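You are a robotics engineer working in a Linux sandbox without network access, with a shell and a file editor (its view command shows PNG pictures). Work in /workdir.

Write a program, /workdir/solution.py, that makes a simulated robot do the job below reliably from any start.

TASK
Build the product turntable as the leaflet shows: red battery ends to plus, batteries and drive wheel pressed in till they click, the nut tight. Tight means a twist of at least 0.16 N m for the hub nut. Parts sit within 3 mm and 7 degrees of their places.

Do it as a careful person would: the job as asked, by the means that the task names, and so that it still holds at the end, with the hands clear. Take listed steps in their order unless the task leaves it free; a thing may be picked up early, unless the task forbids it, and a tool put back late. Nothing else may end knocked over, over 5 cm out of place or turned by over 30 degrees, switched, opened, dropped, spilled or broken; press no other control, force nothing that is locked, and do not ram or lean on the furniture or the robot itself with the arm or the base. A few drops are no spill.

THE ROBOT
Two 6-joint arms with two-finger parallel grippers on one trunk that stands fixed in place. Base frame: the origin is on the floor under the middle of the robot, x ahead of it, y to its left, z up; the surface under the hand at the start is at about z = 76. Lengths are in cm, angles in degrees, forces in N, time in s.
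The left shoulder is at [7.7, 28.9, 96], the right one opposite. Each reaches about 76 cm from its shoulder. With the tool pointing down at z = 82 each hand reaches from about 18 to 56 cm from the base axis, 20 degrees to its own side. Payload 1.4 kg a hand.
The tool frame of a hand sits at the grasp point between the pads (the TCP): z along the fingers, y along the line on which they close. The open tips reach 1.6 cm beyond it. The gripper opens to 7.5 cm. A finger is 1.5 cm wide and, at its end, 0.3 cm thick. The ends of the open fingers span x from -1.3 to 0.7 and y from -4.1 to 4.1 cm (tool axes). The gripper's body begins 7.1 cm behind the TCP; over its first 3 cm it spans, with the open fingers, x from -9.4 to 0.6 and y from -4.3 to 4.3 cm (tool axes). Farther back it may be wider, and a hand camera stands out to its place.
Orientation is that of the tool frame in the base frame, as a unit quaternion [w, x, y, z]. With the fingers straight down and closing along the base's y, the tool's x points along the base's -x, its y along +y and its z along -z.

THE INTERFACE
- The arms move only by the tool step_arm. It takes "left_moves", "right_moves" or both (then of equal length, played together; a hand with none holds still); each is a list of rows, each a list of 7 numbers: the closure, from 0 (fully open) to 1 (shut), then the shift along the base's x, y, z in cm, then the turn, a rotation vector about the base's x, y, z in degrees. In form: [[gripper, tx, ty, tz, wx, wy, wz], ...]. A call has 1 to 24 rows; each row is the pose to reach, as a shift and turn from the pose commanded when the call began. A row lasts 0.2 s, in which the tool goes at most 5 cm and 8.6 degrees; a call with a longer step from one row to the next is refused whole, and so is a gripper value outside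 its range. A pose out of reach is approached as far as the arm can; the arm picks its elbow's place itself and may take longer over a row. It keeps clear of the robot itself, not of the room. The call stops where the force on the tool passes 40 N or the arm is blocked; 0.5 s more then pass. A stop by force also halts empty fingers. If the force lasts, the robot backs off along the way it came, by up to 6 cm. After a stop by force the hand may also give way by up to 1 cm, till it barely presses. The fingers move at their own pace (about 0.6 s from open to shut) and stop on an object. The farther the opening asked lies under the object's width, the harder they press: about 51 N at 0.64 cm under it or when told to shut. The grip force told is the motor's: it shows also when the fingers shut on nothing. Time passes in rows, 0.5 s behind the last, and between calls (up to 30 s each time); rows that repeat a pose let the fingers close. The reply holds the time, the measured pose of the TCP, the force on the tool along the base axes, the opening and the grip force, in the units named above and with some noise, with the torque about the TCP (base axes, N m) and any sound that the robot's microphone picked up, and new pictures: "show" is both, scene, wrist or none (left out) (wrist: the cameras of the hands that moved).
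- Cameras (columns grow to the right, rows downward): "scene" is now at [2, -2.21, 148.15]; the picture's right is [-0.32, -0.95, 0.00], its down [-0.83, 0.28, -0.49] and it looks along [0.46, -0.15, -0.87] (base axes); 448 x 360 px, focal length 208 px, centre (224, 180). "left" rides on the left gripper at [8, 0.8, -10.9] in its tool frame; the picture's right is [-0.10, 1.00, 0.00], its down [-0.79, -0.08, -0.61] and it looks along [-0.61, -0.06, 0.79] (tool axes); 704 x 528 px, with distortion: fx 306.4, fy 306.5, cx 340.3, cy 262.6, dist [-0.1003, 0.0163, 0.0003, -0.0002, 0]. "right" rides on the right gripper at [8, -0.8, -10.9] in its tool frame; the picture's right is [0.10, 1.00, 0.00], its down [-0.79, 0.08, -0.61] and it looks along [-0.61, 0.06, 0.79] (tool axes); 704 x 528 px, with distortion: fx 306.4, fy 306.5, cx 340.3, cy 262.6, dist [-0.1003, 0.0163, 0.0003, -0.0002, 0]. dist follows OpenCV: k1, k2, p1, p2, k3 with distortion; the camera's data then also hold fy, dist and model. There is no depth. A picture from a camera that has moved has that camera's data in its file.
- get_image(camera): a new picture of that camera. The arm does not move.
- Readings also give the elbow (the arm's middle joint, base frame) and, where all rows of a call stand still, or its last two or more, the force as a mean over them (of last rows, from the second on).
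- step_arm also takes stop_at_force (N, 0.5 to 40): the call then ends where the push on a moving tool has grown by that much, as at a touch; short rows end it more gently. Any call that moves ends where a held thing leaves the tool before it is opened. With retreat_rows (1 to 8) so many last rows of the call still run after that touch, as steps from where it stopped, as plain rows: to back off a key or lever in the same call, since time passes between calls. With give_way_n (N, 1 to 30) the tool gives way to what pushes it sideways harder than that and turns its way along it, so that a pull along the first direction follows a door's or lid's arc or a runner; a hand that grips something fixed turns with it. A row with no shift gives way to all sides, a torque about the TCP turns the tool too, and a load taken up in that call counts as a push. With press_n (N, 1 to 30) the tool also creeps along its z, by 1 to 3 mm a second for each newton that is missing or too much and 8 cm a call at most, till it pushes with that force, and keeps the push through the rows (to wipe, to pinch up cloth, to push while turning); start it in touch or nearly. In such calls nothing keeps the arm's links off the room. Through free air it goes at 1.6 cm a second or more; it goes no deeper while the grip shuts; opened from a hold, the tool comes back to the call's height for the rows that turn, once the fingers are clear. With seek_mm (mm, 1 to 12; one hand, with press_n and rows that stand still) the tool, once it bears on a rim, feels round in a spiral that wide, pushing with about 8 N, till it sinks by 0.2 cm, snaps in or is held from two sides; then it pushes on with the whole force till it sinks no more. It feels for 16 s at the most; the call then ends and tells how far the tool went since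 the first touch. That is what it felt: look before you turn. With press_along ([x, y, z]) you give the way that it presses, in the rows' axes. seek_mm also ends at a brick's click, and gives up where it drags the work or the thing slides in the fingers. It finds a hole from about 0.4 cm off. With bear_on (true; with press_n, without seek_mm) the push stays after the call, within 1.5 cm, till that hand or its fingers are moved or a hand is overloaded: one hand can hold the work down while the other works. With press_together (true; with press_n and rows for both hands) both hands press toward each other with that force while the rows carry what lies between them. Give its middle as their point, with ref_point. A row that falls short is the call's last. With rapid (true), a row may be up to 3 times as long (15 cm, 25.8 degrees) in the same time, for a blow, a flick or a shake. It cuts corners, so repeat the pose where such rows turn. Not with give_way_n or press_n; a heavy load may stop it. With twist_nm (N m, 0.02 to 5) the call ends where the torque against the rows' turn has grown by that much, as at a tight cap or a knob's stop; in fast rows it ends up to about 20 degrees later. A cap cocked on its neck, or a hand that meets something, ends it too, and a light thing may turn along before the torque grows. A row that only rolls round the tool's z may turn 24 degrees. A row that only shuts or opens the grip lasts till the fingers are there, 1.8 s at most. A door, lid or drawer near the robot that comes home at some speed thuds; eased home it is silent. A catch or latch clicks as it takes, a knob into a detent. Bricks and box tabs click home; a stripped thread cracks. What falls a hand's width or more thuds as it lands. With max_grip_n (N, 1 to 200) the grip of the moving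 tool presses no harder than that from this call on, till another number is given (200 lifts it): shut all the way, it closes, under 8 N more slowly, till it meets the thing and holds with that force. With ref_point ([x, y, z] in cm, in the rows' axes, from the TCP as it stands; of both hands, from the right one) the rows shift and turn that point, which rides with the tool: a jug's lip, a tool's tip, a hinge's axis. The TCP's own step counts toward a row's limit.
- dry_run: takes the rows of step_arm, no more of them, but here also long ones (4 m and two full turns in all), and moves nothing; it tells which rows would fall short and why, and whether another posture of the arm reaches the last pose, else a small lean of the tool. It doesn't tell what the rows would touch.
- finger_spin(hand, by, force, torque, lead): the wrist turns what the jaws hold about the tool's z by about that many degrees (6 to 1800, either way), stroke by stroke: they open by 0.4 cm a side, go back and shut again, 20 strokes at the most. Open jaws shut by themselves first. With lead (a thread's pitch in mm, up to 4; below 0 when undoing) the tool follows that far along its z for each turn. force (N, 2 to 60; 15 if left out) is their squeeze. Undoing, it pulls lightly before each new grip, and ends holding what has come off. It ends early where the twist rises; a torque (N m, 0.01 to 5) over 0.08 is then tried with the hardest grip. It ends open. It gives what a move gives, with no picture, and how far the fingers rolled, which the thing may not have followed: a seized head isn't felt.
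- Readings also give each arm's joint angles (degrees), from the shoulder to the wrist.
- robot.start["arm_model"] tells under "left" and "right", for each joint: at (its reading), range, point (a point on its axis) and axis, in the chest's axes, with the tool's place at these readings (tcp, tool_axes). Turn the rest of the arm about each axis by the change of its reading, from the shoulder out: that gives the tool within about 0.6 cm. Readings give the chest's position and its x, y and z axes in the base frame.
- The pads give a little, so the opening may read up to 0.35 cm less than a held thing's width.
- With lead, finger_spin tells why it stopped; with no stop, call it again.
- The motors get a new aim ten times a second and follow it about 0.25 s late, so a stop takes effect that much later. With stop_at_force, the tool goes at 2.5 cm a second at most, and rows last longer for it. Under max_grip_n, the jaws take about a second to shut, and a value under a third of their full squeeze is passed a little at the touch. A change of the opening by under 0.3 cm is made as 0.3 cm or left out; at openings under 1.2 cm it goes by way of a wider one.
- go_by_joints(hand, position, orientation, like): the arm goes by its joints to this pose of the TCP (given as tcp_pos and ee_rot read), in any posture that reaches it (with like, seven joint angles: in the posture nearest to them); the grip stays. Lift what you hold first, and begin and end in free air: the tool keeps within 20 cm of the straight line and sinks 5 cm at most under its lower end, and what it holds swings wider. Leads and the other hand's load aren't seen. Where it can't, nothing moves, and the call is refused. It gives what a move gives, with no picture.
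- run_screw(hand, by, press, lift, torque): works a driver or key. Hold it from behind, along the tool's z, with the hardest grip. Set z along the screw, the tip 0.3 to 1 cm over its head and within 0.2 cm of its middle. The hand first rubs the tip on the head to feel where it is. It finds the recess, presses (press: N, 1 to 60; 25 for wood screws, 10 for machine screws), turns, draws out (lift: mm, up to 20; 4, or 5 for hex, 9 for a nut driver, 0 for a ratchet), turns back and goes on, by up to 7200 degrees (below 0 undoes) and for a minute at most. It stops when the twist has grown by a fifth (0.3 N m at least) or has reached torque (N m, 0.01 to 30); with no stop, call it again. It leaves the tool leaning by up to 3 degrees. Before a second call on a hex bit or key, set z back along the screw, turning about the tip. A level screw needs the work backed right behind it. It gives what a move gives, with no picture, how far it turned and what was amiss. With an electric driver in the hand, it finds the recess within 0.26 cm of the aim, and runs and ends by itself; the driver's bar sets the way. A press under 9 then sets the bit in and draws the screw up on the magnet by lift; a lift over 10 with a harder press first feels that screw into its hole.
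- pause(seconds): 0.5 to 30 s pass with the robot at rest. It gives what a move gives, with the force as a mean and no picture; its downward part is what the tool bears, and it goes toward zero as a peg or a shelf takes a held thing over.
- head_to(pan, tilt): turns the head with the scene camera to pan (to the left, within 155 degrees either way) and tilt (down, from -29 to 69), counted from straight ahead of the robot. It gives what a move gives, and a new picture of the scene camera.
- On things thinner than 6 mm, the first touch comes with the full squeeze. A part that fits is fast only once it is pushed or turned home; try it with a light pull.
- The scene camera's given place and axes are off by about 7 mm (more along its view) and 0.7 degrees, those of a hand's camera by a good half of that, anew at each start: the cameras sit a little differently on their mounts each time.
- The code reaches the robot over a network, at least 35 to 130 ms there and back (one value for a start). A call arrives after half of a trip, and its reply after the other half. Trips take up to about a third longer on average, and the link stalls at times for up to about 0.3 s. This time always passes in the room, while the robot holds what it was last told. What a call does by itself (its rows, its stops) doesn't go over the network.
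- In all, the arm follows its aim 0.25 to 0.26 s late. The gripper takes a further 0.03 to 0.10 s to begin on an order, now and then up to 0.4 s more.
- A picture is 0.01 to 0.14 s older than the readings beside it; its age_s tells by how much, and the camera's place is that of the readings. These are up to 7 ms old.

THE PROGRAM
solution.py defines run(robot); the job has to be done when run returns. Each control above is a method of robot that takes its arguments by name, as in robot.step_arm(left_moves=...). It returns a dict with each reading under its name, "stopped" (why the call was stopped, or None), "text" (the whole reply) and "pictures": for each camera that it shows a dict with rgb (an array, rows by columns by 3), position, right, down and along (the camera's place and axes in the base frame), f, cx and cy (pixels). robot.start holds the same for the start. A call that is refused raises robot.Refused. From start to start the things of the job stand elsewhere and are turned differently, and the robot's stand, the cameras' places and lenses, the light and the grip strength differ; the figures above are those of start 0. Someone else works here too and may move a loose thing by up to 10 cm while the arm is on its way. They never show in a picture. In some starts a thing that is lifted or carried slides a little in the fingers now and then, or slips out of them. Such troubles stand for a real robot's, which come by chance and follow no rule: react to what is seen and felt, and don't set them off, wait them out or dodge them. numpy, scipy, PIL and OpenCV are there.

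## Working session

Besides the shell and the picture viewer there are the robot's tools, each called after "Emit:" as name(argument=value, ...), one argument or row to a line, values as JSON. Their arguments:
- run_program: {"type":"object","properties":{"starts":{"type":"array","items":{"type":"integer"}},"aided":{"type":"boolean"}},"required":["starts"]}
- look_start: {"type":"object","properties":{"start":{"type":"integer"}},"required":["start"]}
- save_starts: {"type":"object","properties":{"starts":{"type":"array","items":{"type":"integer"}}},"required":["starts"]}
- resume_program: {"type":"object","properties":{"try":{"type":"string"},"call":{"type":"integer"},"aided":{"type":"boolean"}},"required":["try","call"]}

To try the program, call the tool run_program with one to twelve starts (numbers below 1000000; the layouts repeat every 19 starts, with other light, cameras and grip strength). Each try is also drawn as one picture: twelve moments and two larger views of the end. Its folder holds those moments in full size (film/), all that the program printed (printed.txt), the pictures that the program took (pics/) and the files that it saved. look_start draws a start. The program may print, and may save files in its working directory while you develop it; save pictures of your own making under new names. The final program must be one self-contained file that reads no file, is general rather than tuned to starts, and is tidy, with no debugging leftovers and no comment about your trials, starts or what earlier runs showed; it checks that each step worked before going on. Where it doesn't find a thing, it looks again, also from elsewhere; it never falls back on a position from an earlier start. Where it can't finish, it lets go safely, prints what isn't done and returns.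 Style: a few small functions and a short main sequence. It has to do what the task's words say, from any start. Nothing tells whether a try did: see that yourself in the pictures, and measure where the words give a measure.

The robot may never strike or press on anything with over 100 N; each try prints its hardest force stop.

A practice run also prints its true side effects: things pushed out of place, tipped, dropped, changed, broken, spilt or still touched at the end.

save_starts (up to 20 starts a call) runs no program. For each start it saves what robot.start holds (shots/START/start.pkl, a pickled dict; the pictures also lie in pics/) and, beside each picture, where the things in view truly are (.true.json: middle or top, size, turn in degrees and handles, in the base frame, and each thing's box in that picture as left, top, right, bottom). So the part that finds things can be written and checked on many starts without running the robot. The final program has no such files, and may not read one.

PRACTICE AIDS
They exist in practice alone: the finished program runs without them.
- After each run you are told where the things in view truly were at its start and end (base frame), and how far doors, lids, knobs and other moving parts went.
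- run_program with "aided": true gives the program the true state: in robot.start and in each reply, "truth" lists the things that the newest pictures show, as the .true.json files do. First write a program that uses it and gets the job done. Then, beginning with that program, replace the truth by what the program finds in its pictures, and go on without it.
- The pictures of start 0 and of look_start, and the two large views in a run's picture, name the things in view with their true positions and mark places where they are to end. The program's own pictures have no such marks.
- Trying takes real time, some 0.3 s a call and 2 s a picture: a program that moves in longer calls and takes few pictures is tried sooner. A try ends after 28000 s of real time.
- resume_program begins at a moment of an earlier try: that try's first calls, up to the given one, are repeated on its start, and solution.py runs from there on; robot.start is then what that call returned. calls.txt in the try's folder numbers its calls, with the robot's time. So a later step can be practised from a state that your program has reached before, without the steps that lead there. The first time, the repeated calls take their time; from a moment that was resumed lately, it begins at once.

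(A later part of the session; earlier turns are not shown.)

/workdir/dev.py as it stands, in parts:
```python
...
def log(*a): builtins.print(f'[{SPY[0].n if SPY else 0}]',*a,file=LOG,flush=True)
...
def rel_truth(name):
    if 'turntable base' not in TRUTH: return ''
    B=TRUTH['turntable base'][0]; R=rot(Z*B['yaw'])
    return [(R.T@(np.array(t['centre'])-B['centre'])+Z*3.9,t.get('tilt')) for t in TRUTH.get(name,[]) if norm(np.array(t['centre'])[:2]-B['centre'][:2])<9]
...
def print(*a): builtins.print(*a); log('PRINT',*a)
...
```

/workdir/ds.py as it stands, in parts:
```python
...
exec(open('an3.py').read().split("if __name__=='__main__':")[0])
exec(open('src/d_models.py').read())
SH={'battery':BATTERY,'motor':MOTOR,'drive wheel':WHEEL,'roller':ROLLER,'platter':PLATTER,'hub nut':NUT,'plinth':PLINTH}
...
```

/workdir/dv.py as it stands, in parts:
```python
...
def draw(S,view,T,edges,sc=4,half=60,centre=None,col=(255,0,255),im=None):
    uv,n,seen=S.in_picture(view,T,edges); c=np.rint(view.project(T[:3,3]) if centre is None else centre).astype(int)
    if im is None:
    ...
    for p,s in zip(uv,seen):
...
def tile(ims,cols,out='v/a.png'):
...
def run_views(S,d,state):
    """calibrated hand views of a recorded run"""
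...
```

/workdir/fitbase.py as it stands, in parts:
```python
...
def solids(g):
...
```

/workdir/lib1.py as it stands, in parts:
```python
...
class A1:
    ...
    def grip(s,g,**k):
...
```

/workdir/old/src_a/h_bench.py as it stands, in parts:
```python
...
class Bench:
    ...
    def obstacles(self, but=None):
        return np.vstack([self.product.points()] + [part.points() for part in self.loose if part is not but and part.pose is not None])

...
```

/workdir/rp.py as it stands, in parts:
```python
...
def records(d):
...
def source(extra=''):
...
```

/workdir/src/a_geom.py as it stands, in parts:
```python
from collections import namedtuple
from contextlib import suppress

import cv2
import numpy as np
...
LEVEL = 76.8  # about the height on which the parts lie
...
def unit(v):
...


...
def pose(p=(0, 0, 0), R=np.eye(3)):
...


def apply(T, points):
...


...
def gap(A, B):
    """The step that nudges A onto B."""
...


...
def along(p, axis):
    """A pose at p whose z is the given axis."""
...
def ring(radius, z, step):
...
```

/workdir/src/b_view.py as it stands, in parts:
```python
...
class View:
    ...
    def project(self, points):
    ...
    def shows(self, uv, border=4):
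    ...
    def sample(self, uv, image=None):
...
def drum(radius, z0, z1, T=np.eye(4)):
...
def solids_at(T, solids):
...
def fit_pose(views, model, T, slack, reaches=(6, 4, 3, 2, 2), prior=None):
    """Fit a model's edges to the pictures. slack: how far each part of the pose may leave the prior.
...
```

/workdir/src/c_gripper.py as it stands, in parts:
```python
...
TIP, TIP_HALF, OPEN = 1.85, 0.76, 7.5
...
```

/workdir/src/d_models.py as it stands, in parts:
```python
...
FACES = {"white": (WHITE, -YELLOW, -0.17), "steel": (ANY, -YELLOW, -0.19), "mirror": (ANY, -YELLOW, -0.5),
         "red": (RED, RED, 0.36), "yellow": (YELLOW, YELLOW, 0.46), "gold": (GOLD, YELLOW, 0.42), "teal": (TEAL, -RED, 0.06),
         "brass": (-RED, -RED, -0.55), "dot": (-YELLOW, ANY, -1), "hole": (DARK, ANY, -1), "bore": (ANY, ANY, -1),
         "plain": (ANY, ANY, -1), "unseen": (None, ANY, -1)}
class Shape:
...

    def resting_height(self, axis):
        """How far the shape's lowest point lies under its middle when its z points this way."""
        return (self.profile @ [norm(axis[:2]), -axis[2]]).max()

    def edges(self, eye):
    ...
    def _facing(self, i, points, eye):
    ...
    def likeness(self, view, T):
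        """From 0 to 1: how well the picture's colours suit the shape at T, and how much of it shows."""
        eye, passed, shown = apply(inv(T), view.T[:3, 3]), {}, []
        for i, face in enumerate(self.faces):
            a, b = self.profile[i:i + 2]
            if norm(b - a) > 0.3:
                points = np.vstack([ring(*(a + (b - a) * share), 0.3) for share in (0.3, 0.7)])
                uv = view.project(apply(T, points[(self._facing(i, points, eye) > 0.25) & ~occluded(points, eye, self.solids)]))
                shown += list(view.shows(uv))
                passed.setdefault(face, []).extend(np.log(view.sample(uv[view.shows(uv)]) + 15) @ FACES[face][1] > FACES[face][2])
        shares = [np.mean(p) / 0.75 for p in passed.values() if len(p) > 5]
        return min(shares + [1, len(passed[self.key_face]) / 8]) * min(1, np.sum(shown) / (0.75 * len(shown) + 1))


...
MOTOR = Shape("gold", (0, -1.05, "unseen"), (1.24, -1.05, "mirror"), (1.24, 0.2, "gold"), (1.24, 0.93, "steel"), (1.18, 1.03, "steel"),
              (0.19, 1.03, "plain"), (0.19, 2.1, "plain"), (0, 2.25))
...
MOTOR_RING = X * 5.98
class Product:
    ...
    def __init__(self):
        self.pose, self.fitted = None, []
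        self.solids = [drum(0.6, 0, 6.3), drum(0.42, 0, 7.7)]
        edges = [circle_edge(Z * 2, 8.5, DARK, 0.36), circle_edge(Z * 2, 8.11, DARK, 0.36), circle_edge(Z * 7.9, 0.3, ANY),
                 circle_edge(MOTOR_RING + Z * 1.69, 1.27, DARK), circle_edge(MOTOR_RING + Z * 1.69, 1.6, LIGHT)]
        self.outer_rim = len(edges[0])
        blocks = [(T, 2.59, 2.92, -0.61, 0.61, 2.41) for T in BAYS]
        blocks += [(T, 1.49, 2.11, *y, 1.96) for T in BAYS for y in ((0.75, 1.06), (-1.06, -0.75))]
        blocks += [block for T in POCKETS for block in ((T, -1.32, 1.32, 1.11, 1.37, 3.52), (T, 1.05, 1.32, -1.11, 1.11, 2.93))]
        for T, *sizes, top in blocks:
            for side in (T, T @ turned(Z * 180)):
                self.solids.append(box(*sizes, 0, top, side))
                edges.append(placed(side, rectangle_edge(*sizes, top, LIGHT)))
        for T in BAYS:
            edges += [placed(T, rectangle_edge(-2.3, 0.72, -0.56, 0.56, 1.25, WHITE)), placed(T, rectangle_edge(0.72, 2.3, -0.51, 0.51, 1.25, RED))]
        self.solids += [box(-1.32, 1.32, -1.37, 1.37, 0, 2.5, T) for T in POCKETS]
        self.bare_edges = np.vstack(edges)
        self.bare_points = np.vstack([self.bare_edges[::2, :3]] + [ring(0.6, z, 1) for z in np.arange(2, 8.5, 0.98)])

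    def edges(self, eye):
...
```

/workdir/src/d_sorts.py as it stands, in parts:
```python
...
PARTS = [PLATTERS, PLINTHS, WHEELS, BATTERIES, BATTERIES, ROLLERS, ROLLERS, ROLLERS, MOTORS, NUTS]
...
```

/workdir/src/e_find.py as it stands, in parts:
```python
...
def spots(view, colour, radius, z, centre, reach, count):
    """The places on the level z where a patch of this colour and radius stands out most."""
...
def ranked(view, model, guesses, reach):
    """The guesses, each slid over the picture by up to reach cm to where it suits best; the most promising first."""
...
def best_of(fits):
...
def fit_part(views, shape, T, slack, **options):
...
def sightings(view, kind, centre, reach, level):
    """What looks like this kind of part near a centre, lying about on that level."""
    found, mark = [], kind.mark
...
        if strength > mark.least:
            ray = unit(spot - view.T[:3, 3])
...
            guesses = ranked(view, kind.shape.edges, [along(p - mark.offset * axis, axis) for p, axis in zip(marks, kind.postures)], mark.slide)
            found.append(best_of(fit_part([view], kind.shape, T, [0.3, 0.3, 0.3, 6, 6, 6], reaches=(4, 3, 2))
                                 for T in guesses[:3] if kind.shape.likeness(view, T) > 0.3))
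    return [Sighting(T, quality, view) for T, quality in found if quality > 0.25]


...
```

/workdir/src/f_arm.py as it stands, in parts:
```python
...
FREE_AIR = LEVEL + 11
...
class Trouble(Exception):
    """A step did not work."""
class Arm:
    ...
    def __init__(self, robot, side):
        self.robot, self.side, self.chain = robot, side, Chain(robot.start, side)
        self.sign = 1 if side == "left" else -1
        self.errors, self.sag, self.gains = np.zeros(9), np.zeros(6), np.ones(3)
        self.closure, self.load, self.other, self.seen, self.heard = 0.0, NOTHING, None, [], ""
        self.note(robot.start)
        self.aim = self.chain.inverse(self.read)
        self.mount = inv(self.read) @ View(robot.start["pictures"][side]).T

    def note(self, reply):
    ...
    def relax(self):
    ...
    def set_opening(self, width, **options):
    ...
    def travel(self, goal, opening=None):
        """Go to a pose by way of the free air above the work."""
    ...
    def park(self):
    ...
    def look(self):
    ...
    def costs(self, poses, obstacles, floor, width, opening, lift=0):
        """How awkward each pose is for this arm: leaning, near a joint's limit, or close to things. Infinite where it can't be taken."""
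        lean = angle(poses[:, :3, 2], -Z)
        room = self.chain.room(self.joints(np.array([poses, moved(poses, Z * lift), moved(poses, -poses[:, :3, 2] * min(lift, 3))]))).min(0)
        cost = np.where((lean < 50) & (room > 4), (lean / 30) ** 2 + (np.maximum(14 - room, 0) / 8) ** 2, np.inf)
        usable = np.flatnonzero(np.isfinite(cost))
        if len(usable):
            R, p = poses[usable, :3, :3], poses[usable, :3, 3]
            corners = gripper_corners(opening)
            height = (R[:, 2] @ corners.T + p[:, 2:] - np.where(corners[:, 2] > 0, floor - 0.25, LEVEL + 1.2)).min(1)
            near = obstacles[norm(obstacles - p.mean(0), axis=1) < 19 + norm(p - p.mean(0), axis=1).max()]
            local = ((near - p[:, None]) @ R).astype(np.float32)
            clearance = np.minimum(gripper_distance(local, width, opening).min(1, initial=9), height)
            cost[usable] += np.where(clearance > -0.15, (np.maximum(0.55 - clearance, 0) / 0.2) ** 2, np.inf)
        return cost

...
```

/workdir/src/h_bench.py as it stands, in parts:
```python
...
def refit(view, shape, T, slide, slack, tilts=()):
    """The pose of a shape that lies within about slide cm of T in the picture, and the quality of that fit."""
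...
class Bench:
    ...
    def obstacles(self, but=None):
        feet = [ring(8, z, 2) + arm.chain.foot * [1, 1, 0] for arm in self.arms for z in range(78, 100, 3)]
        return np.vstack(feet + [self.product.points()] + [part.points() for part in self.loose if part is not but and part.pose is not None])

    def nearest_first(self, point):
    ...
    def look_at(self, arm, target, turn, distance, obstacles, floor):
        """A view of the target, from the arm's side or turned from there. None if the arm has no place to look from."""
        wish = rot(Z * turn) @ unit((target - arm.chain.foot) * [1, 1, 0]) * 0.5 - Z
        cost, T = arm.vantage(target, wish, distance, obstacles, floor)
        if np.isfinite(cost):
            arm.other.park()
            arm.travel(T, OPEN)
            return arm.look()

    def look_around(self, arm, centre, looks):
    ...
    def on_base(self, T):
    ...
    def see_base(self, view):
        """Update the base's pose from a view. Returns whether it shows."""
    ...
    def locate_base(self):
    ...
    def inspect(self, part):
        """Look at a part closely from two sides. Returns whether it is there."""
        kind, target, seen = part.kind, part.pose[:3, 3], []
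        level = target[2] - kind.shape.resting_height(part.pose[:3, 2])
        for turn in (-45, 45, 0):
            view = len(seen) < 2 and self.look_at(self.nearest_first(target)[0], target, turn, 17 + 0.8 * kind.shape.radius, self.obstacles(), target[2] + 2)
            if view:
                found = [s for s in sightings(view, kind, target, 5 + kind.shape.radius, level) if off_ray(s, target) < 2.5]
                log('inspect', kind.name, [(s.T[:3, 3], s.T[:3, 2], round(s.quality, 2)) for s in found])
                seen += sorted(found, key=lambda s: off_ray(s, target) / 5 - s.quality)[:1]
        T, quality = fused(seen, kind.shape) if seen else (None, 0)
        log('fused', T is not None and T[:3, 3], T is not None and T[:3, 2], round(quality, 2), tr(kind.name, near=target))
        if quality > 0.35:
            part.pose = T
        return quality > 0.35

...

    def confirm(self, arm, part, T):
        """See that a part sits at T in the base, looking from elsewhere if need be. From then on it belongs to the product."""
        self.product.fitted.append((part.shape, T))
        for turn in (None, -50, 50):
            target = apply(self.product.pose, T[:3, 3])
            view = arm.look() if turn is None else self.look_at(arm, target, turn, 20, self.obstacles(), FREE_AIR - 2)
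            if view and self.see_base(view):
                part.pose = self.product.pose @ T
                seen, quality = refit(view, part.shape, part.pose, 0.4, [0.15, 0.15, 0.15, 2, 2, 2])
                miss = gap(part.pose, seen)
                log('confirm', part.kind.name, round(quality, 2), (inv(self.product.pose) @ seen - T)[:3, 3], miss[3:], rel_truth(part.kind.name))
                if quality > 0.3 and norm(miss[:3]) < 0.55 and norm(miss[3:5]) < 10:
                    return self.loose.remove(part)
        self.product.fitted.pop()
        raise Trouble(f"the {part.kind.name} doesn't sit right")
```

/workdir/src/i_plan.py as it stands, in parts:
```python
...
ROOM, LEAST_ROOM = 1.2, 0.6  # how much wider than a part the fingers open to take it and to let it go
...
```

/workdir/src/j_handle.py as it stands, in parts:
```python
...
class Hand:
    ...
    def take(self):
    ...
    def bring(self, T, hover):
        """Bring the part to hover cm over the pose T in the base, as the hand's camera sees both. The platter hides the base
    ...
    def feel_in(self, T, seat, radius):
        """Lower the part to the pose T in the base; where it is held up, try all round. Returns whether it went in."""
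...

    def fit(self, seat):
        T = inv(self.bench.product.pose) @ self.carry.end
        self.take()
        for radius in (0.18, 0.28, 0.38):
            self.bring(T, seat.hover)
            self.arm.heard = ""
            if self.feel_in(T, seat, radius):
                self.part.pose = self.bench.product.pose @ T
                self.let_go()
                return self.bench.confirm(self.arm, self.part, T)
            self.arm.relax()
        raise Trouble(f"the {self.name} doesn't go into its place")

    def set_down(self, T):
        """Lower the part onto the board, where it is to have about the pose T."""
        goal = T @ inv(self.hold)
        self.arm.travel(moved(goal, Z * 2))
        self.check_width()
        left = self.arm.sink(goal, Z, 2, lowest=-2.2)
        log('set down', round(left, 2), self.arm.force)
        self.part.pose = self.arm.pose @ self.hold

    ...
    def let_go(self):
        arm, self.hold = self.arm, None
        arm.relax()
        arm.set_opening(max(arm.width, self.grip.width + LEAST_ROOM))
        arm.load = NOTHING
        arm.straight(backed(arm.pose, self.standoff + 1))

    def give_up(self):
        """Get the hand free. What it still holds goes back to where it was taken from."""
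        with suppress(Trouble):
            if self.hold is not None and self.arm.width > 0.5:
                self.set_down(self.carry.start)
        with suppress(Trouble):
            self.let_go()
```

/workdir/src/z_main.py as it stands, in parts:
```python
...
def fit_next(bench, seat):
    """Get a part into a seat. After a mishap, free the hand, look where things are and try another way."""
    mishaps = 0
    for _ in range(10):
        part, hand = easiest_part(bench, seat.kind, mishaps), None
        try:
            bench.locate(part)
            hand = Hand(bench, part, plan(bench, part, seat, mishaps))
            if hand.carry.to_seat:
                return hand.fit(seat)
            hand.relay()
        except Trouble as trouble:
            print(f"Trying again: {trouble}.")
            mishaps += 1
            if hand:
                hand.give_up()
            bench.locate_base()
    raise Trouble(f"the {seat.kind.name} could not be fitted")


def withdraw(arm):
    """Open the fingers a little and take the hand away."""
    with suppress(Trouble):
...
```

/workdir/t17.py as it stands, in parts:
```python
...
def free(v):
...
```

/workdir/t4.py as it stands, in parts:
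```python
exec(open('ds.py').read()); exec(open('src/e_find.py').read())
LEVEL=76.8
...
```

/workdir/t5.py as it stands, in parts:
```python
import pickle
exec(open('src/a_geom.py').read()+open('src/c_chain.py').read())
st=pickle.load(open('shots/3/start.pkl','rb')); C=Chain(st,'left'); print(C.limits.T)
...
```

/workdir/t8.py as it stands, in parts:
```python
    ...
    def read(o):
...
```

```bash
cd /workdir; cat > t25.py <<'E'
from dv import *
d,side,a,b=sys.argv[1],sys.argv[2],int(sys.argv[3]),int(sys.argv[4]); rec=records(d)
for i in range(a,b+1):
    k,ar,o=rec[i]; m=ar.get(side+'_moves')
    print(i,k,len(m) if m else '',np.round(m[-1],2) if m else '',o.get(side+'_tcp_pos'),o.get(side+'_ee_rot') if len(sys.argv)>5 else '',o.get(side+'_ft_force'),o.get(side+'_width'),o.get(side+'_grip_force'),[ (t['centre'],t['tilt']) for t in o.get('truth') or [] if len(sys.argv)>5 and t['name']==sys.argv[5]],[p['file'][-14:] for p in (o.get('pictures') or {}).values()])
E
python t25.py runs/028_start0 right 138 150 motor; python t25.py runs/028_start1 right 9 10 x
```

```text
138 step_arm 1 [ 1.    0.03  0.03  0.24  0.13  0.23 -0.34] [41.08, -18.16, 81.69] [0.272, -0.302, 0.909, 0.097] [0.5, 0.6, -2.4] 2.35 50.8 [([41.4, -17.5, 80.8], 2)] []
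139 step_arm 2 [ 1.   -0.37 -0.09 -0.75 -0.26  1.26 -0.16] [41.1, -18.3, 81.63] [0.271, -0.3, 0.91, 0.095] [-0.5, 0.6, 0.1] 2.35 51.1 [([41.4, -17.7, 80.8], 2)] []
140 step_arm 1 [ 1.   -0.12  0.31  0.11  0.67  0.    0.54] [41.07, -18.22, 81.65] [0.272, -0.3, 0.909, 0.096] [0.4, 0.0, 0.3] 2.35 51.2 [([41.4, -17.6, 80.8], 2)] []
141 get_image   None None None None None [([41.4, -17.6, 80.8], 2)] ['/165_right.png']
142 step_arm 1 [ 1.    0.14  0.22 -0.3  -0.16  1.07  0.33] [40.95, -18.09, 81.28] [0.262, -0.301, 0.912, 0.098] [-4.1, -0.6, -0.6] 2.35 51.2 [([41.4, -17.6, 80.4], 3)] []
143 step_arm 2 [ 1.    0.12 -0.17  0.84  0.12 -1.37 -0.08] [41.16, -18.18, 81.58] [0.267, -0.302, 0.91, 0.096] [4.2, 0.7, -2.3] 2.35 50.9 [([41.5, -17.6, 80.7], 2)] []
144 step_arm 1 [ 1.   -0.27  0.1  -0.28  0.14  0.73 -0.12] [41.1, -18.1, 81.61] [0.267, -0.302, 0.91, 0.096] [2.9, 0.3, -0.6] 2.35 50.7 [([41.5, -17.6, 80.7], 2)] []
145 step_arm 1 [ 1.   -0.18 -0.12 -0.5  -0.13  0.86 -0.12] [40.99, -18.09, 81.53] [0.265, -0.302, 0.91, 0.099] [1.1, 0.0, -0.6] 0.26 50.8 [([41.3, -17.6, 79.3], 1)] []
146 step_arm 1 [ 1.  0.  0.  0. -0. -0. -0.] [40.99, -18.1, 81.53] [0.265, -0.302, 0.911, 0.098] [0.8, 0.5, -0.7] 0.26 50.9 [([41.3, -17.6, 79.3], 1)] []
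147 step_arm 2 [ 0.59  0.    0.    0.   -0.   -0.   -0.  ] [40.99, -18.11, 81.53] [0.265, -0.302, 0.911, 0.098] [-0.9, -0.6, -0.2] 3.06 0.0 [([41.3, -17.6, 79.2], 0)] []
148 step_arm 7 [ 0.59 -1.79 -1.17  2.78  0.1   0.11  0.2 ] [39.54, -19.15, 84.1] [0.266, -0.301, 0.911, 0.097] [1.8, 1.7, -2.8] 3.06 0.1 [([41.3, -17.6, 79.2], 0)] []
149 step_arm 8 [  0.    -1.34   6.28   7.04 -13.93  22.16 -13.52] [37.81, -13.0, 91.49] [0.06, -0.202, 0.977, 0.021] [-5.1, -3.4, -1.6] 7.5 0.2 [([41.3, -17.6, 79.2], 0)] []
150 get_image   None None None None None [([41.3, -17.6, 79.2], 0)] ['/174_right.png']
9 get_image   None None None None None [] ['/011_right.png']
10 step_arm 7 [ 0.000e+00 -7.990e+00 -1.569e+01  1.400e-01  1.080e+00 -1.000e-02
  2.419e+01] [20.29, -23.97, 92.86] [0.091, -0.071, 0.993, 0.006] [0.9, 1.4, 1.0] 7.49 0.0 [] []
```

View /workdir/runs/028_start1/film.png

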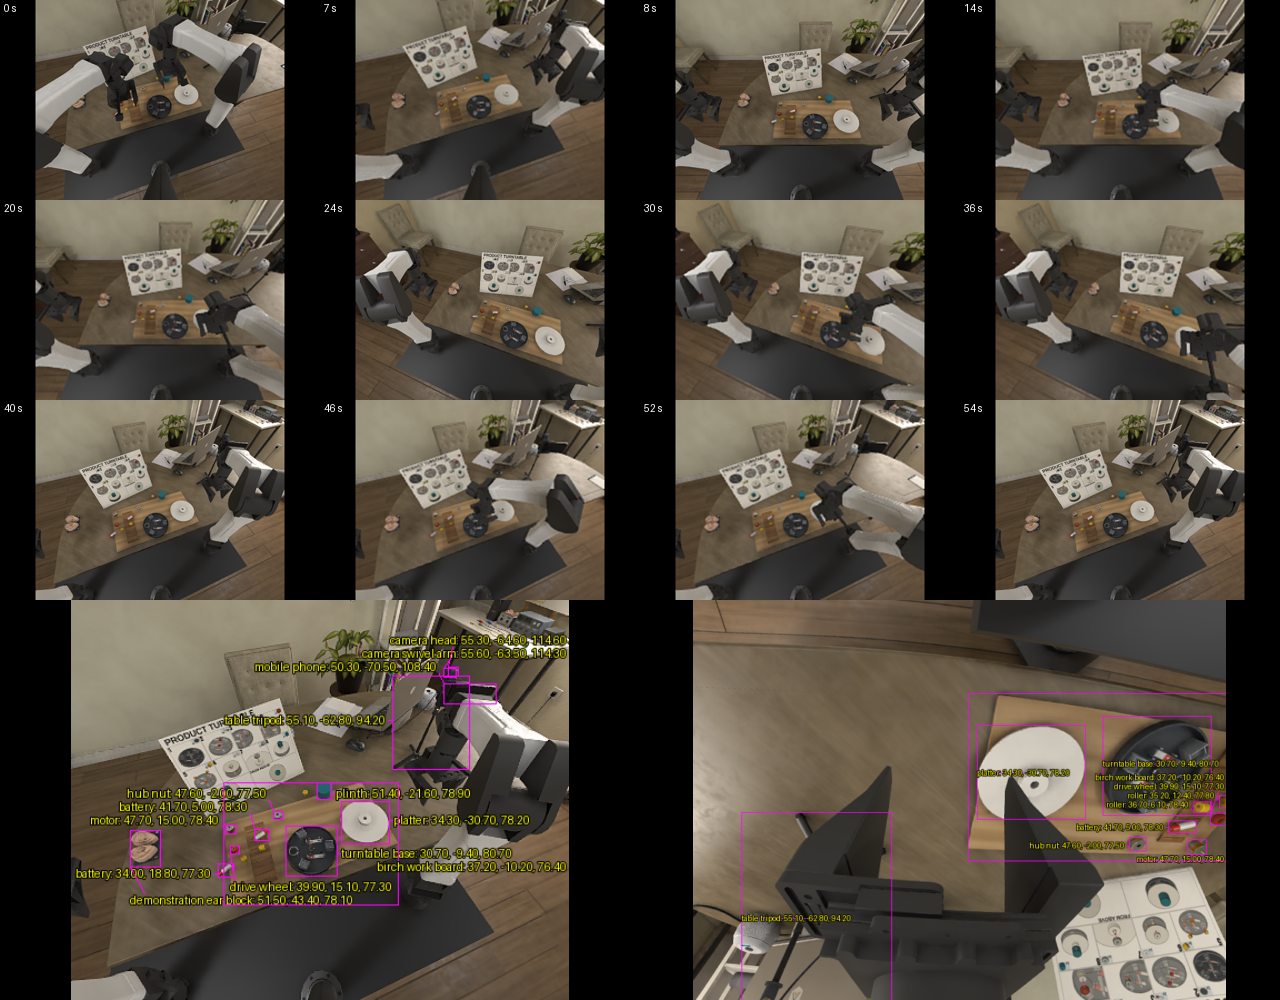

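```bash
cd /workdir; cat > t26.py <<'E'
from dv import *
S=source(); Z=S.Z
b,views=run_views(S,'runs/028_start0','runs/028_start0/state_2.pkl'); ims=[]
for v in views:
    if v.i in(141,150,152,154,156,208,210,212):
        T=S.pose([41.5,-16.6,78.6]); k=S.MOTORS
        sp,st=S.spots(v,k.mark.colour,k.mark.radius,77.6+k.mark.height,T[:3,3],6,8)
        F,q=S.refit(v,S.MOTOR,T,1.2,[.3,.3,.3,3,3,3]); F2,q2=S.fit_pose([v],S.MOTOR.edges,F,[.1]*3+[1]*3)
        print(v.i,sp[:2],st[:2],'q',round(q,2),round(q2,2),round(S.MOTOR.likeness(v,F),2),F[:3,3])
        ims.append(draw(S,v,F,S.MOTOR.edges(S.apply(S.inv(F),v.T[:3,3])),sc=3,half=50))
tile(ims,4)
E
python t26.py
```

```text
141 [[ 42.1 -17.   78.8]
 [ 35.5 -19.2  78.8]] [0.07 0.07] q 0.0 0.24 0.0 [ 41.49 -16.51  78.65]
150 [[ 38.7 -11.2  78.8]
 [ 44.1 -11.   78.8]] [0.24 0.22] q 0.0 0.56 0.0 [ 41.52 -16.68  79.02]
152 [[ 38.9 -11.6  78.8]
 [ 44.3 -11.6  78.8]] [0.25 0.23] q 0.0 0.49 0.0 [ 41.43 -16.62  78.74]
154 [[ 39.1 -10.8  78.8]
 [ 44.3 -10.8  78.8]] [0.21 0.2 ] q 0.0 0.63 0.0 [ 41.57 -16.66  79.04]
156 [[ 39.1 -11.4  78.8]
 [ 44.7 -11.2  78.8]] [0.19 0.17] q 0.0 0.25 0.0 [ 41.49 -16.6   78.63]
208 [[ 38.7 -11.4  78.8]
 [ 44.1 -11.4  78.8]] [0.26 0.22] q 0.06 0.63 0.1 [ 41.41 -16.6   79.14]
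210 [[ 39.1 -10.8  78.8]
 [ 44.5 -10.8  78.8]] [0.2 0.2] q 0.0 0.54 0.0 [ 41.64 -16.59  78.69]
212 [[ 38.9 -11.4  78.8]
 [ 44.1 -11.2  78.8]] [0.21 0.18] q 0.0 0.28 0.0 [ 41.48 -16.58  78.64]
```

View /workdir/v/a.png

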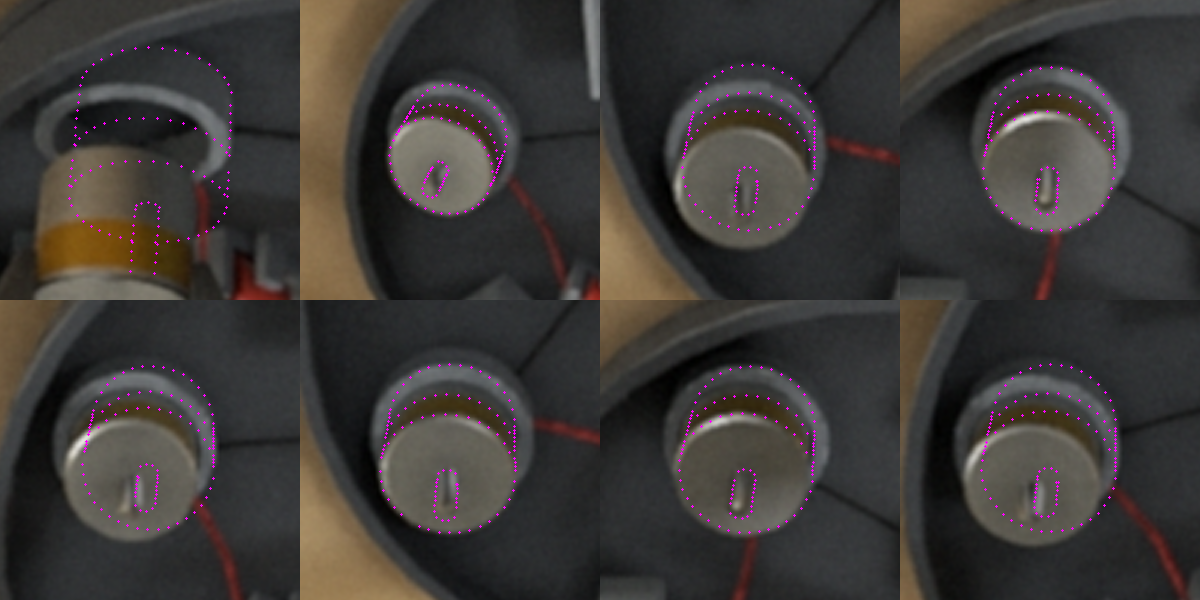

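```bash
cd /workdir; cat > sub.py <<'E'
def sub(path,*pairs):
    path='/workdir/'+path; s=open(path).read()
    for a,b in pairs:
        assert s.count(a)==1,(path,a,s.count(a))
        s=s.replace(a,b)
    open(path,'w').write(s)
E
cat > t27.py <<'E'
from dv import *
S=source(); Z=S.Z
b,views=run_views(S,'runs/028_start0','runs/028_start0/state_2.pkl')
for v in views:
    if v.i in(113,115,141,150,154,208,210):
        T=S.pose([41.5,-16.6,78.6]) if v.i>141 else S.pose([44,15.2,78.2]) if v.i<120 else S.pose([41.6,-16.5,80.3])
        F,q=S.best_of(S.fit_pose([v],S.MOTOR.edges,g,[.3]*3+[2]*3) for g in S.ranked(v,S.MOTOR.edges,[T],1.2))
        eye=S.apply(S.inv(F),v.T[:3,3]); P=S.ring(1.24,.55,.3); P=P[S.MOTOR._facing(2,P,eye)>.25]
        c=v.sample(v.project(S.apply(F,P))); fl=v.sample(v.project(S.apply(b.product.pose,S.ring(7.3,.5,.5))))
        print(v.i,round(q,2),'band',np.median(c,0),np.percentile(np.log(c+15)@S.YELLOW,[10,50,90]),'floor',np.median(fl,0),np.percentile(np.log(fl+15)@S.YELLOW,[10,50,90]))
E
python t27.py
```

```text
113 0.76 band [89.04 63.23 22.16] [0.53 0.61 0.66] floor [51.67 49.54 44.46] [-0.02  0.06  0.12]
115 0.6 band [109.54  72.04  22.14] [0.5  0.71 0.81] floor [28.02 24.38 19.97] [-0.01  0.11  0.11]
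141 0.84 band [87.04 56.03 11.85] [0.42 0.82 0.94] floor [47.75 47.68 45.16] [-0.01  0.03  0.11]
150 0.55 band [52.73 44.51 25.82] [0.23 0.34 0.38] floor [38.4  39.26 39.31] [-0.02 -0.01  0.02]
154 0.62 band [55.05 46.41 26.06] [0.21 0.31 0.39] floor [55.03 53.85 54.35] [-0.02 -0.01  0.04]
208 0.63 band [56.67 45.61 22.56] [0.26 0.38 0.46] floor [46.88 47.81 48.94] [-0.02 -0.01  0.02]
210 0.58 band [48.56 39.22 21.45] [0.26 0.38 0.46] floor [50.78 50.82 51.04] [-0.02 -0.    0.06]
```

```bash
cd /workdir; python - <<'E'
from sub import sub
sub('src/a_geom.py',("from contextlib import suppress\n","from contextlib import suppress\nfrom copy import copy\n"))
sub('src/d_models.py',('''                shown += list(view.shows(uv))
                passed.setdefault(face, []).extend(np.log(view.sample(uv[view.shows(uv)]) + 15) @ FACES[face][1] > FACES[face][2])
''','''                shown += list(view.shows(uv))
                colours, (_, tint, least) = view.sample(uv[view.shows(uv)]), FACES[face]
                faded = least * np.clip((colours.mean(1) / 70) ** 2, 0.4, 1)
                passed.setdefault(face, []).extend(np.log(colours + 15) @ tint > np.minimum(least, faded))
'''),
('''    def resting_height(self, axis):''','''    def among(self, solids):
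        """The same shape, partly hidden by these solids."""
        shape = copy(self)
        shape.solids = self.solids + solids
        return shape

    def resting_height(self, axis):'''),
("self.solids = [drum(0.6, 0, 6.3), drum(0.42, 0, 7.7)]","self.solids = [drum(0.6, 0, 6.3), drum(0.42, 0, 7.7), drum(1.6, 0, 1.65, pose(MOTOR_RING))]"))
sub('src/e_find.py',('''    found, mark = [], kind.mark
    for spot, strength in zip(*spots(view, mark.colour, mark.radius, level + mark.height, centre, reach, mark.candidates)):
        if strength > mark.least:
            ray = unit(spot - view.T[:3, 3])
            marks = [spot + ray * (level + kind.shape.resting_height(axis) + mark.offset * axis[2] - spot[2]) / ray[2] for axis in kind.postures]
            guesses = ranked(view, kind.shape.edges, [along(p - mark.offset * axis, axis) for p, axis in zip(marks, kind.postures)], mark.slide)
            found.append(best_of(fit_part([view], kind.shape, T, [0.3, 0.3, 0.3, 6, 6, 6], reaches=(4, 3, 2))
                                 for T in guesses[:3] if kind.shape.likeness(view, T) > 0.3))
''','''    shape, mark, found = kind.shape, kind.mark, []
    places, strengths = spots(view, mark.colour, mark.radius, level + mark.height, centre, reach, mark.candidates)
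    for place in [*places[strengths > mark.least], np.r_[centre[:2], level + mark.height]]:
        ray = unit(place - view.T[:3, 3])
        marks = [place + ray * (level + shape.resting_height(axis) + mark.offset * axis[2] - place[2]) / ray[2] for axis in kind.postures]
        guesses = ranked(view, shape.edges, [along(p - mark.offset * axis, axis) for p, axis in zip(marks, kind.postures)], mark.slide)
        found.append(best_of(fit_part([view], shape, T, [0.3, 0.3, 0.3, 6, 6, 6], reaches=(4, 3, 2))
                             for T in guesses[:3] if shape.likeness(view, T) > 0.3))
'''))
sub('src/f_arm.py',('''        self.note(robot.start)
''','''        self.column = np.vstack([ring(8, z, 2.5) for z in range(78, 112, 3)]) + self.chain.foot * [1, 1, 0]
        self.note(robot.start)
'''),
('''            near = obstacles[norm''','''            obstacles = np.vstack([obstacles, self.column])
            near = obstacles[norm'''))
sub('src/h_bench.py',('''        feet = [ring(8, z, 2) + arm.chain.foot * [1, 1, 0] for arm in self.arms for z in range(78, 100, 3)]
        return np.vstack(feet + [self''','''        return np.vstack([self'''),
('''            arm.other.park()
            arm.travel(T, OPEN)
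            return arm.look()''','''            arm.other.park()
            with suppress(Trouble):
                arm.travel(T, OPEN)
            return arm.look()'''))
s=open('src/h_bench.py').read()
s=s[:s.index('    def confirm(')]+'''    def sits(self, part, T, view=None):
        """Whether a part is seen at the pose T in the base: in this view, or else from two other sides."""
        product = copy(self.product)
        self.product.fitted, shape = product.fitted + [(part.shape, T)], part.shape.among(solids_at(inv(T), product.solids))
        try:
            for turn in (-50, 50, 0)[:2 + bool(view)]:
                target = apply(self.product.pose, T[:3, 3])
                view = view or self.look_at(self.nearest_first(target)[0], target, turn, 20, self.obstacles(), FREE_AIR - 2)
                if view and self.see_base(view):
                    seen, quality = refit(view, shape, self.product.pose @ T, 0.4, [0.15, 0.15, 0.15, 2, 2, 2])
                    miss = gap(self.product.pose @ T, seen)
                    log('confirm', part.kind.name, round(quality, 2), (inv(self.product.pose) @ seen - T)[:3, 3], miss[3:], rel_truth(part.kind.name))
                    if quality > 0.3 and norm(miss[:3]) < 0.55 and norm(miss[3:5]) < 10:
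                        return True
                view = None
            return False
        finally:
            self.product.fitted = product.fitted
'''
# tidier: the product is told what it should look like for the time of the check
s=s[:s.index('    def sits(')]+'''    def add(self, part, T):
        self.loose.remove(part)
        self.product.fitted.append((part.shape, T))

    def shows_seated(self, view, shape, T):
        if not view or not self.see_base(view):
            return False
        seen, quality = refit(view, shape.among(solids_at(inv(T), self.product.solids)), self.product.pose @ T, 0.4, [0.15, 0.15, 0.15, 2, 2, 2])
        miss = gap(self.product.pose @ T, seen)
        log('confirm', round(quality, 2), (inv(self.product.pose) @ seen - T)[:3, 3], miss[3:], [rel_truth(k.name) for k in PARTS if k.shape is shape][0])
        return quality > 0.3 and norm(miss[:3]) < 0.55 and norm(miss[3:5]) < 10

    def confirm(self, arm, part, T):
        """Add a part to the product if it is seen at the pose T in the base, from where the hand is or from two other sides."""
        self.add(part, T)
        target = apply(self.product.pose, T[:3, 3])
        for turn in (None, -50, 50):
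            view = arm.look() if turn is None else self.look_at(arm, target, turn, 20, self.obstacles(), FREE_AIR - 2)
            if self.shows_seated(view, part.shape, T):
                return True
        self.product.fitted.pop()
        self.loose.append(part)
        return False
'''
open('src/h_bench.py','w').write(s)
s=open('src/j_handle.py').read()
a=s.index('    def fit(self, seat):'); b=s.index('    def set_down(')
s=s[:a]+'''    def fit(self, seat):
        """Take the part to its seat and check it there: by its click, or else by eye."""
        T = inv(self.bench.product.pose) @ self.carry.end
        self.take()
        for radius in (0.18, 0.28, 0.38):
            self.bring(T, seat.hover)
            self.arm.heard = ""
            if self.feel_in(T, seat, radius):
                self.let_go()
                if seat.clicks:
                    return self.bench.add(self.part, T)
                if self.bench.confirm(self.arm, self.part, T):
                    return None
                raise Trouble(f"the {self.name} doesn't sit right")
            self.arm.relax()
        raise Trouble(f"the {self.name} doesn't go into its place")

'''+s[b:]
open('src/j_handle.py','w').write(s)
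sub('src/z_main.py',('''            bench.locate_base()
''','''            bench.locate_base()
            if hand and norm((part.pose - bench.product.pose @ seat.T)[:2, 3]) < 2:
                part.pose = bench.product.pose @ seat.T
                if not seat.clicks and bench.confirm(hand.arm, part, seat.T):
                    return None
'''))
sub('src/j_handle.py',('''        """Get the hand free. What it still holds goes back to where it was taken from."""
        with suppress(Trouble):
            if self.hold is not None and self.arm.width > 0.5:
                self.set_down(self.carry.start)
        with suppress(Trouble):
            self.let_go()
''','''        """Get the hand free. What it still holds goes back to where it was taken from."""
        if self.hold is not None:
            self.part.pose = self.arm.pose @ self.hold
            with suppress(Trouble):
                if self.arm.width > 0.5:
                    self.set_down(self.carry.start)
        with suppress(Trouble):
            self.let_go()
'''),
('''        arm, self.hold = self.arm, None
        arm.relax()
        arm.set_opening(max(arm.width, self.grip.width + LEAST_ROOM))
''','''        arm, self.hold = self.arm, None
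        arm.relax()
        arm.set_opening(max(arm.width + LEAST_ROOM * arm.closure, self.grip.width + LEAST_ROOM))
'''))
sub('src/h_bench.py',('''        level = target[2] - kind.shape.resting_height(part.pose[:3, 2])
''','''        level = min(target[2] - kind.shape.resting_height(part.pose[:3, 2]), LEVEL + (7.5 if self.on_base(part.pose) else 0.8))
        target = np.r_[target[:2], level + kind.shape.resting_height(part.pose[:3, 2])]
'''))
E
./mk.sh
```

```text
(no output)
```

Emit:
run_program(
  starts=[0,1],
  aided=true,
)

```text
start 0: the program ran to its end; ended at 1086 s after 781 calls; force stops 0; side effects: none; picture: runs/029_start0/film.png
truly, at the start (base frame, cm): turntable base middle [41.5, -11.7, 80.7], turned -91.0 degrees; roller middle [29.9, 8.8, 77.8], turned -118.0 degrees; roller middle [36.4, 0.4, 78.4], turned -101.0 degrees; roller middle [43.0, 1.8, 78.5], turned 127.0 degrees; motor middle [44.8, 13.9, 78.4], turned -25.0 degrees; platter middle [37.9, -41.4, 78.2], turned 21.0 degrees; plinth middle [54.5, -5.6, 78.9], turned 80.0 degrees; battery middle [55.4, -23.7, 77.5], turned 148.0 degrees; battery middle [55.0, -13.6, 77.5], turned 97.0 degrees; drive wheel middle [40.2, 10.5, 77.3], turned 69.0 degrees; hub nut middle [51.3, 13.8, 77.5], turned -80.0 degrees; ribbed parts board middle [42.6, 3.3, 77.2], turned -91.0 degrees; birch work board middle [43.4, -14.0, 76.4], turned -91.0 degrees; table tripod middle [60.1, -67.8, 94.2], turned -90.0 degrees; mobile phone middle [55.3, -75.5, 108.4], turned -112.0 degrees; demonstration ear block middle [56.5, 38.4, 78.1], turned -90.0 degrees
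truly, at the end (base frame, cm): turntable base middle [41.3, -11.5, 80.7], turned -91.0 degrees; motor middle [41.2, -17.5, 79.2], turned -89.0 degrees; platter middle [41.3, -11.5, 81.7], turned 47.0 degrees; plinth middle [41.5, -11.4, 83.8], turned -42.0 degrees; hub nut middle [41.3, -11.5, 84.1], turned -91.0 degrees; demonstration ear block middle [56.5, 38.4, 78.1], turned -90.0 degrees; table tripod middle [60.1, -67.8, 94.2], turned -90.0 degrees; birch work board middle [43.4, -14.0, 76.4], turned -91.0 degrees; mobile phone middle [55.3, -75.5, 108.4], turned -112.0 degrees
truly, parts that move: camera swivel arm turns from -90 (shut) to 90 (open) degrees: -0 at the start, -0 to -0 on the way, -0 at the end; right mouse button slides from 0 (shut) to 1 (open) mm: -0 at the start, -0 to -0 on the way, -0 at the end; mouse wheel turns from 0 (shut) to 360 (open) degrees: -0 at the start, -0 to -0 on the way, -0 at the end
The turntable is built.

start 1: the program ran to its end; ended at 956 s after 631 calls; force stops 0; side effects: none; picture: runs/029_start1/film.png
truly, at the start (base frame, cm): turntable base middle [30.7, -9.4, 80.7], turned 77.0 degrees; roller middle [54.2, -14.7, 76.9], turned -163.0 degrees; roller middle [35.2, 12.4, 77.8], turned 112.0 degrees; roller middle [36.7, 6.1, 78.4], turned 87.0 degrees; motor middle [47.7, 15.0, 78.4], turned 77.0 degrees; platter middle [34.3, -30.7, 78.2], turned -179.0 degrees; plinth middle [51.4, -21.6, 78.9], turned 88.0 degrees; battery middle [34.0, 18.8, 77.3], turned 107.0 degrees; battery middle [41.7, 5.0, 78.3], turned -70.0 degrees; drive wheel middle [39.9, 15.1, 77.3], turned 142.0 degrees; hub nut middle [47.6, -2.0, 77.5], turned 108.0 degrees; ribbed parts board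 middle [36.2, 7.1, 77.2], turned -90.0 degrees; birch work board middle [37.2, -10.2, 76.4], turned -90.0 degrees
truly, at the end (base frame, cm): turntable base middle [30.7, -9.4, 80.7], turned 77.0 degrees; roller middle [36.5, -7.8, 80.2], turned -165.0 degrees; roller middle [29.3, -15.2, 80.2], turned 77.0 degrees; roller middle [26.2, -5.4, 80.2], turned 139.0 degrees; motor middle [32.0, -3.7, 79.2], turned -65.0 degrees; platter middle [30.7, -9.4, 81.7], turned -78.0 degrees; plinth middle [51.4, -21.6, 78.9], turned 88.0 degrees; battery middle [27.8, -10.0, 78.7], turned 78.0 degrees; battery middle [33.1, -11.2, 78.7], turned 77.0 degrees; drive wheel middle [32.0, -3.7, 80.5], turned -137.0 degrees; hub nut middle [27.6, -7.6, 82.4], turned 168.0 degrees; table tripod middle [55.1, -62.8, 94.2], turned -90.0 degrees; demonstration ear block middle [51.5, 43.4, 78.1], turned -90.0 degrees; mobile phone middle [50.3, -70.5, 108.4], turned -112.0 degrees; pocket camera middle [55.0, -65.1, 109.4], turned -112.0 degrees; camera swivel arm middle [55.6, -63.5, 114.3], turned to -0.0 degrees (shut -90.0, open 90.0)
truly, parts that move: camera swivel arm turns from -90 (shut) to 90 (open) degrees: -0 at the start, -0 to -0 on the way, -0 at the end; right mouse button slides from 0 (shut) to 1 (open) mm: -0 at the start, -0 to -0 on the way, -0 at the end; mouse wheel turns from 0 (shut) to 360 (open) degrees: -0 at the start, -0 to -0 on the way, -0 at the end; ear plug case lid turns from 0 (shut) to 170 (open) degrees: 26 at the start, 26 to 26 on the way, 26 at the end; camera head turns from -45 (shut) to 45 (open) degrees: -0 at the start, -0 to -0 on the way, -0 at the end
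Trying again: the motor isn't where it was.
Trying again: the motor isn't where it was.
Trying again: the right arm was stopped: stopped in row 10 (right hand): the held thing left the tool; the commanded pose is now the measured one.
Trying again: the right arm was stopped: stopped in row 6 (right hand): the held thing left the tool; the commanded pose is now the measured one.
Stopped: the hub nut isn't between the fingers. Not done: hub nut, plinth.
```

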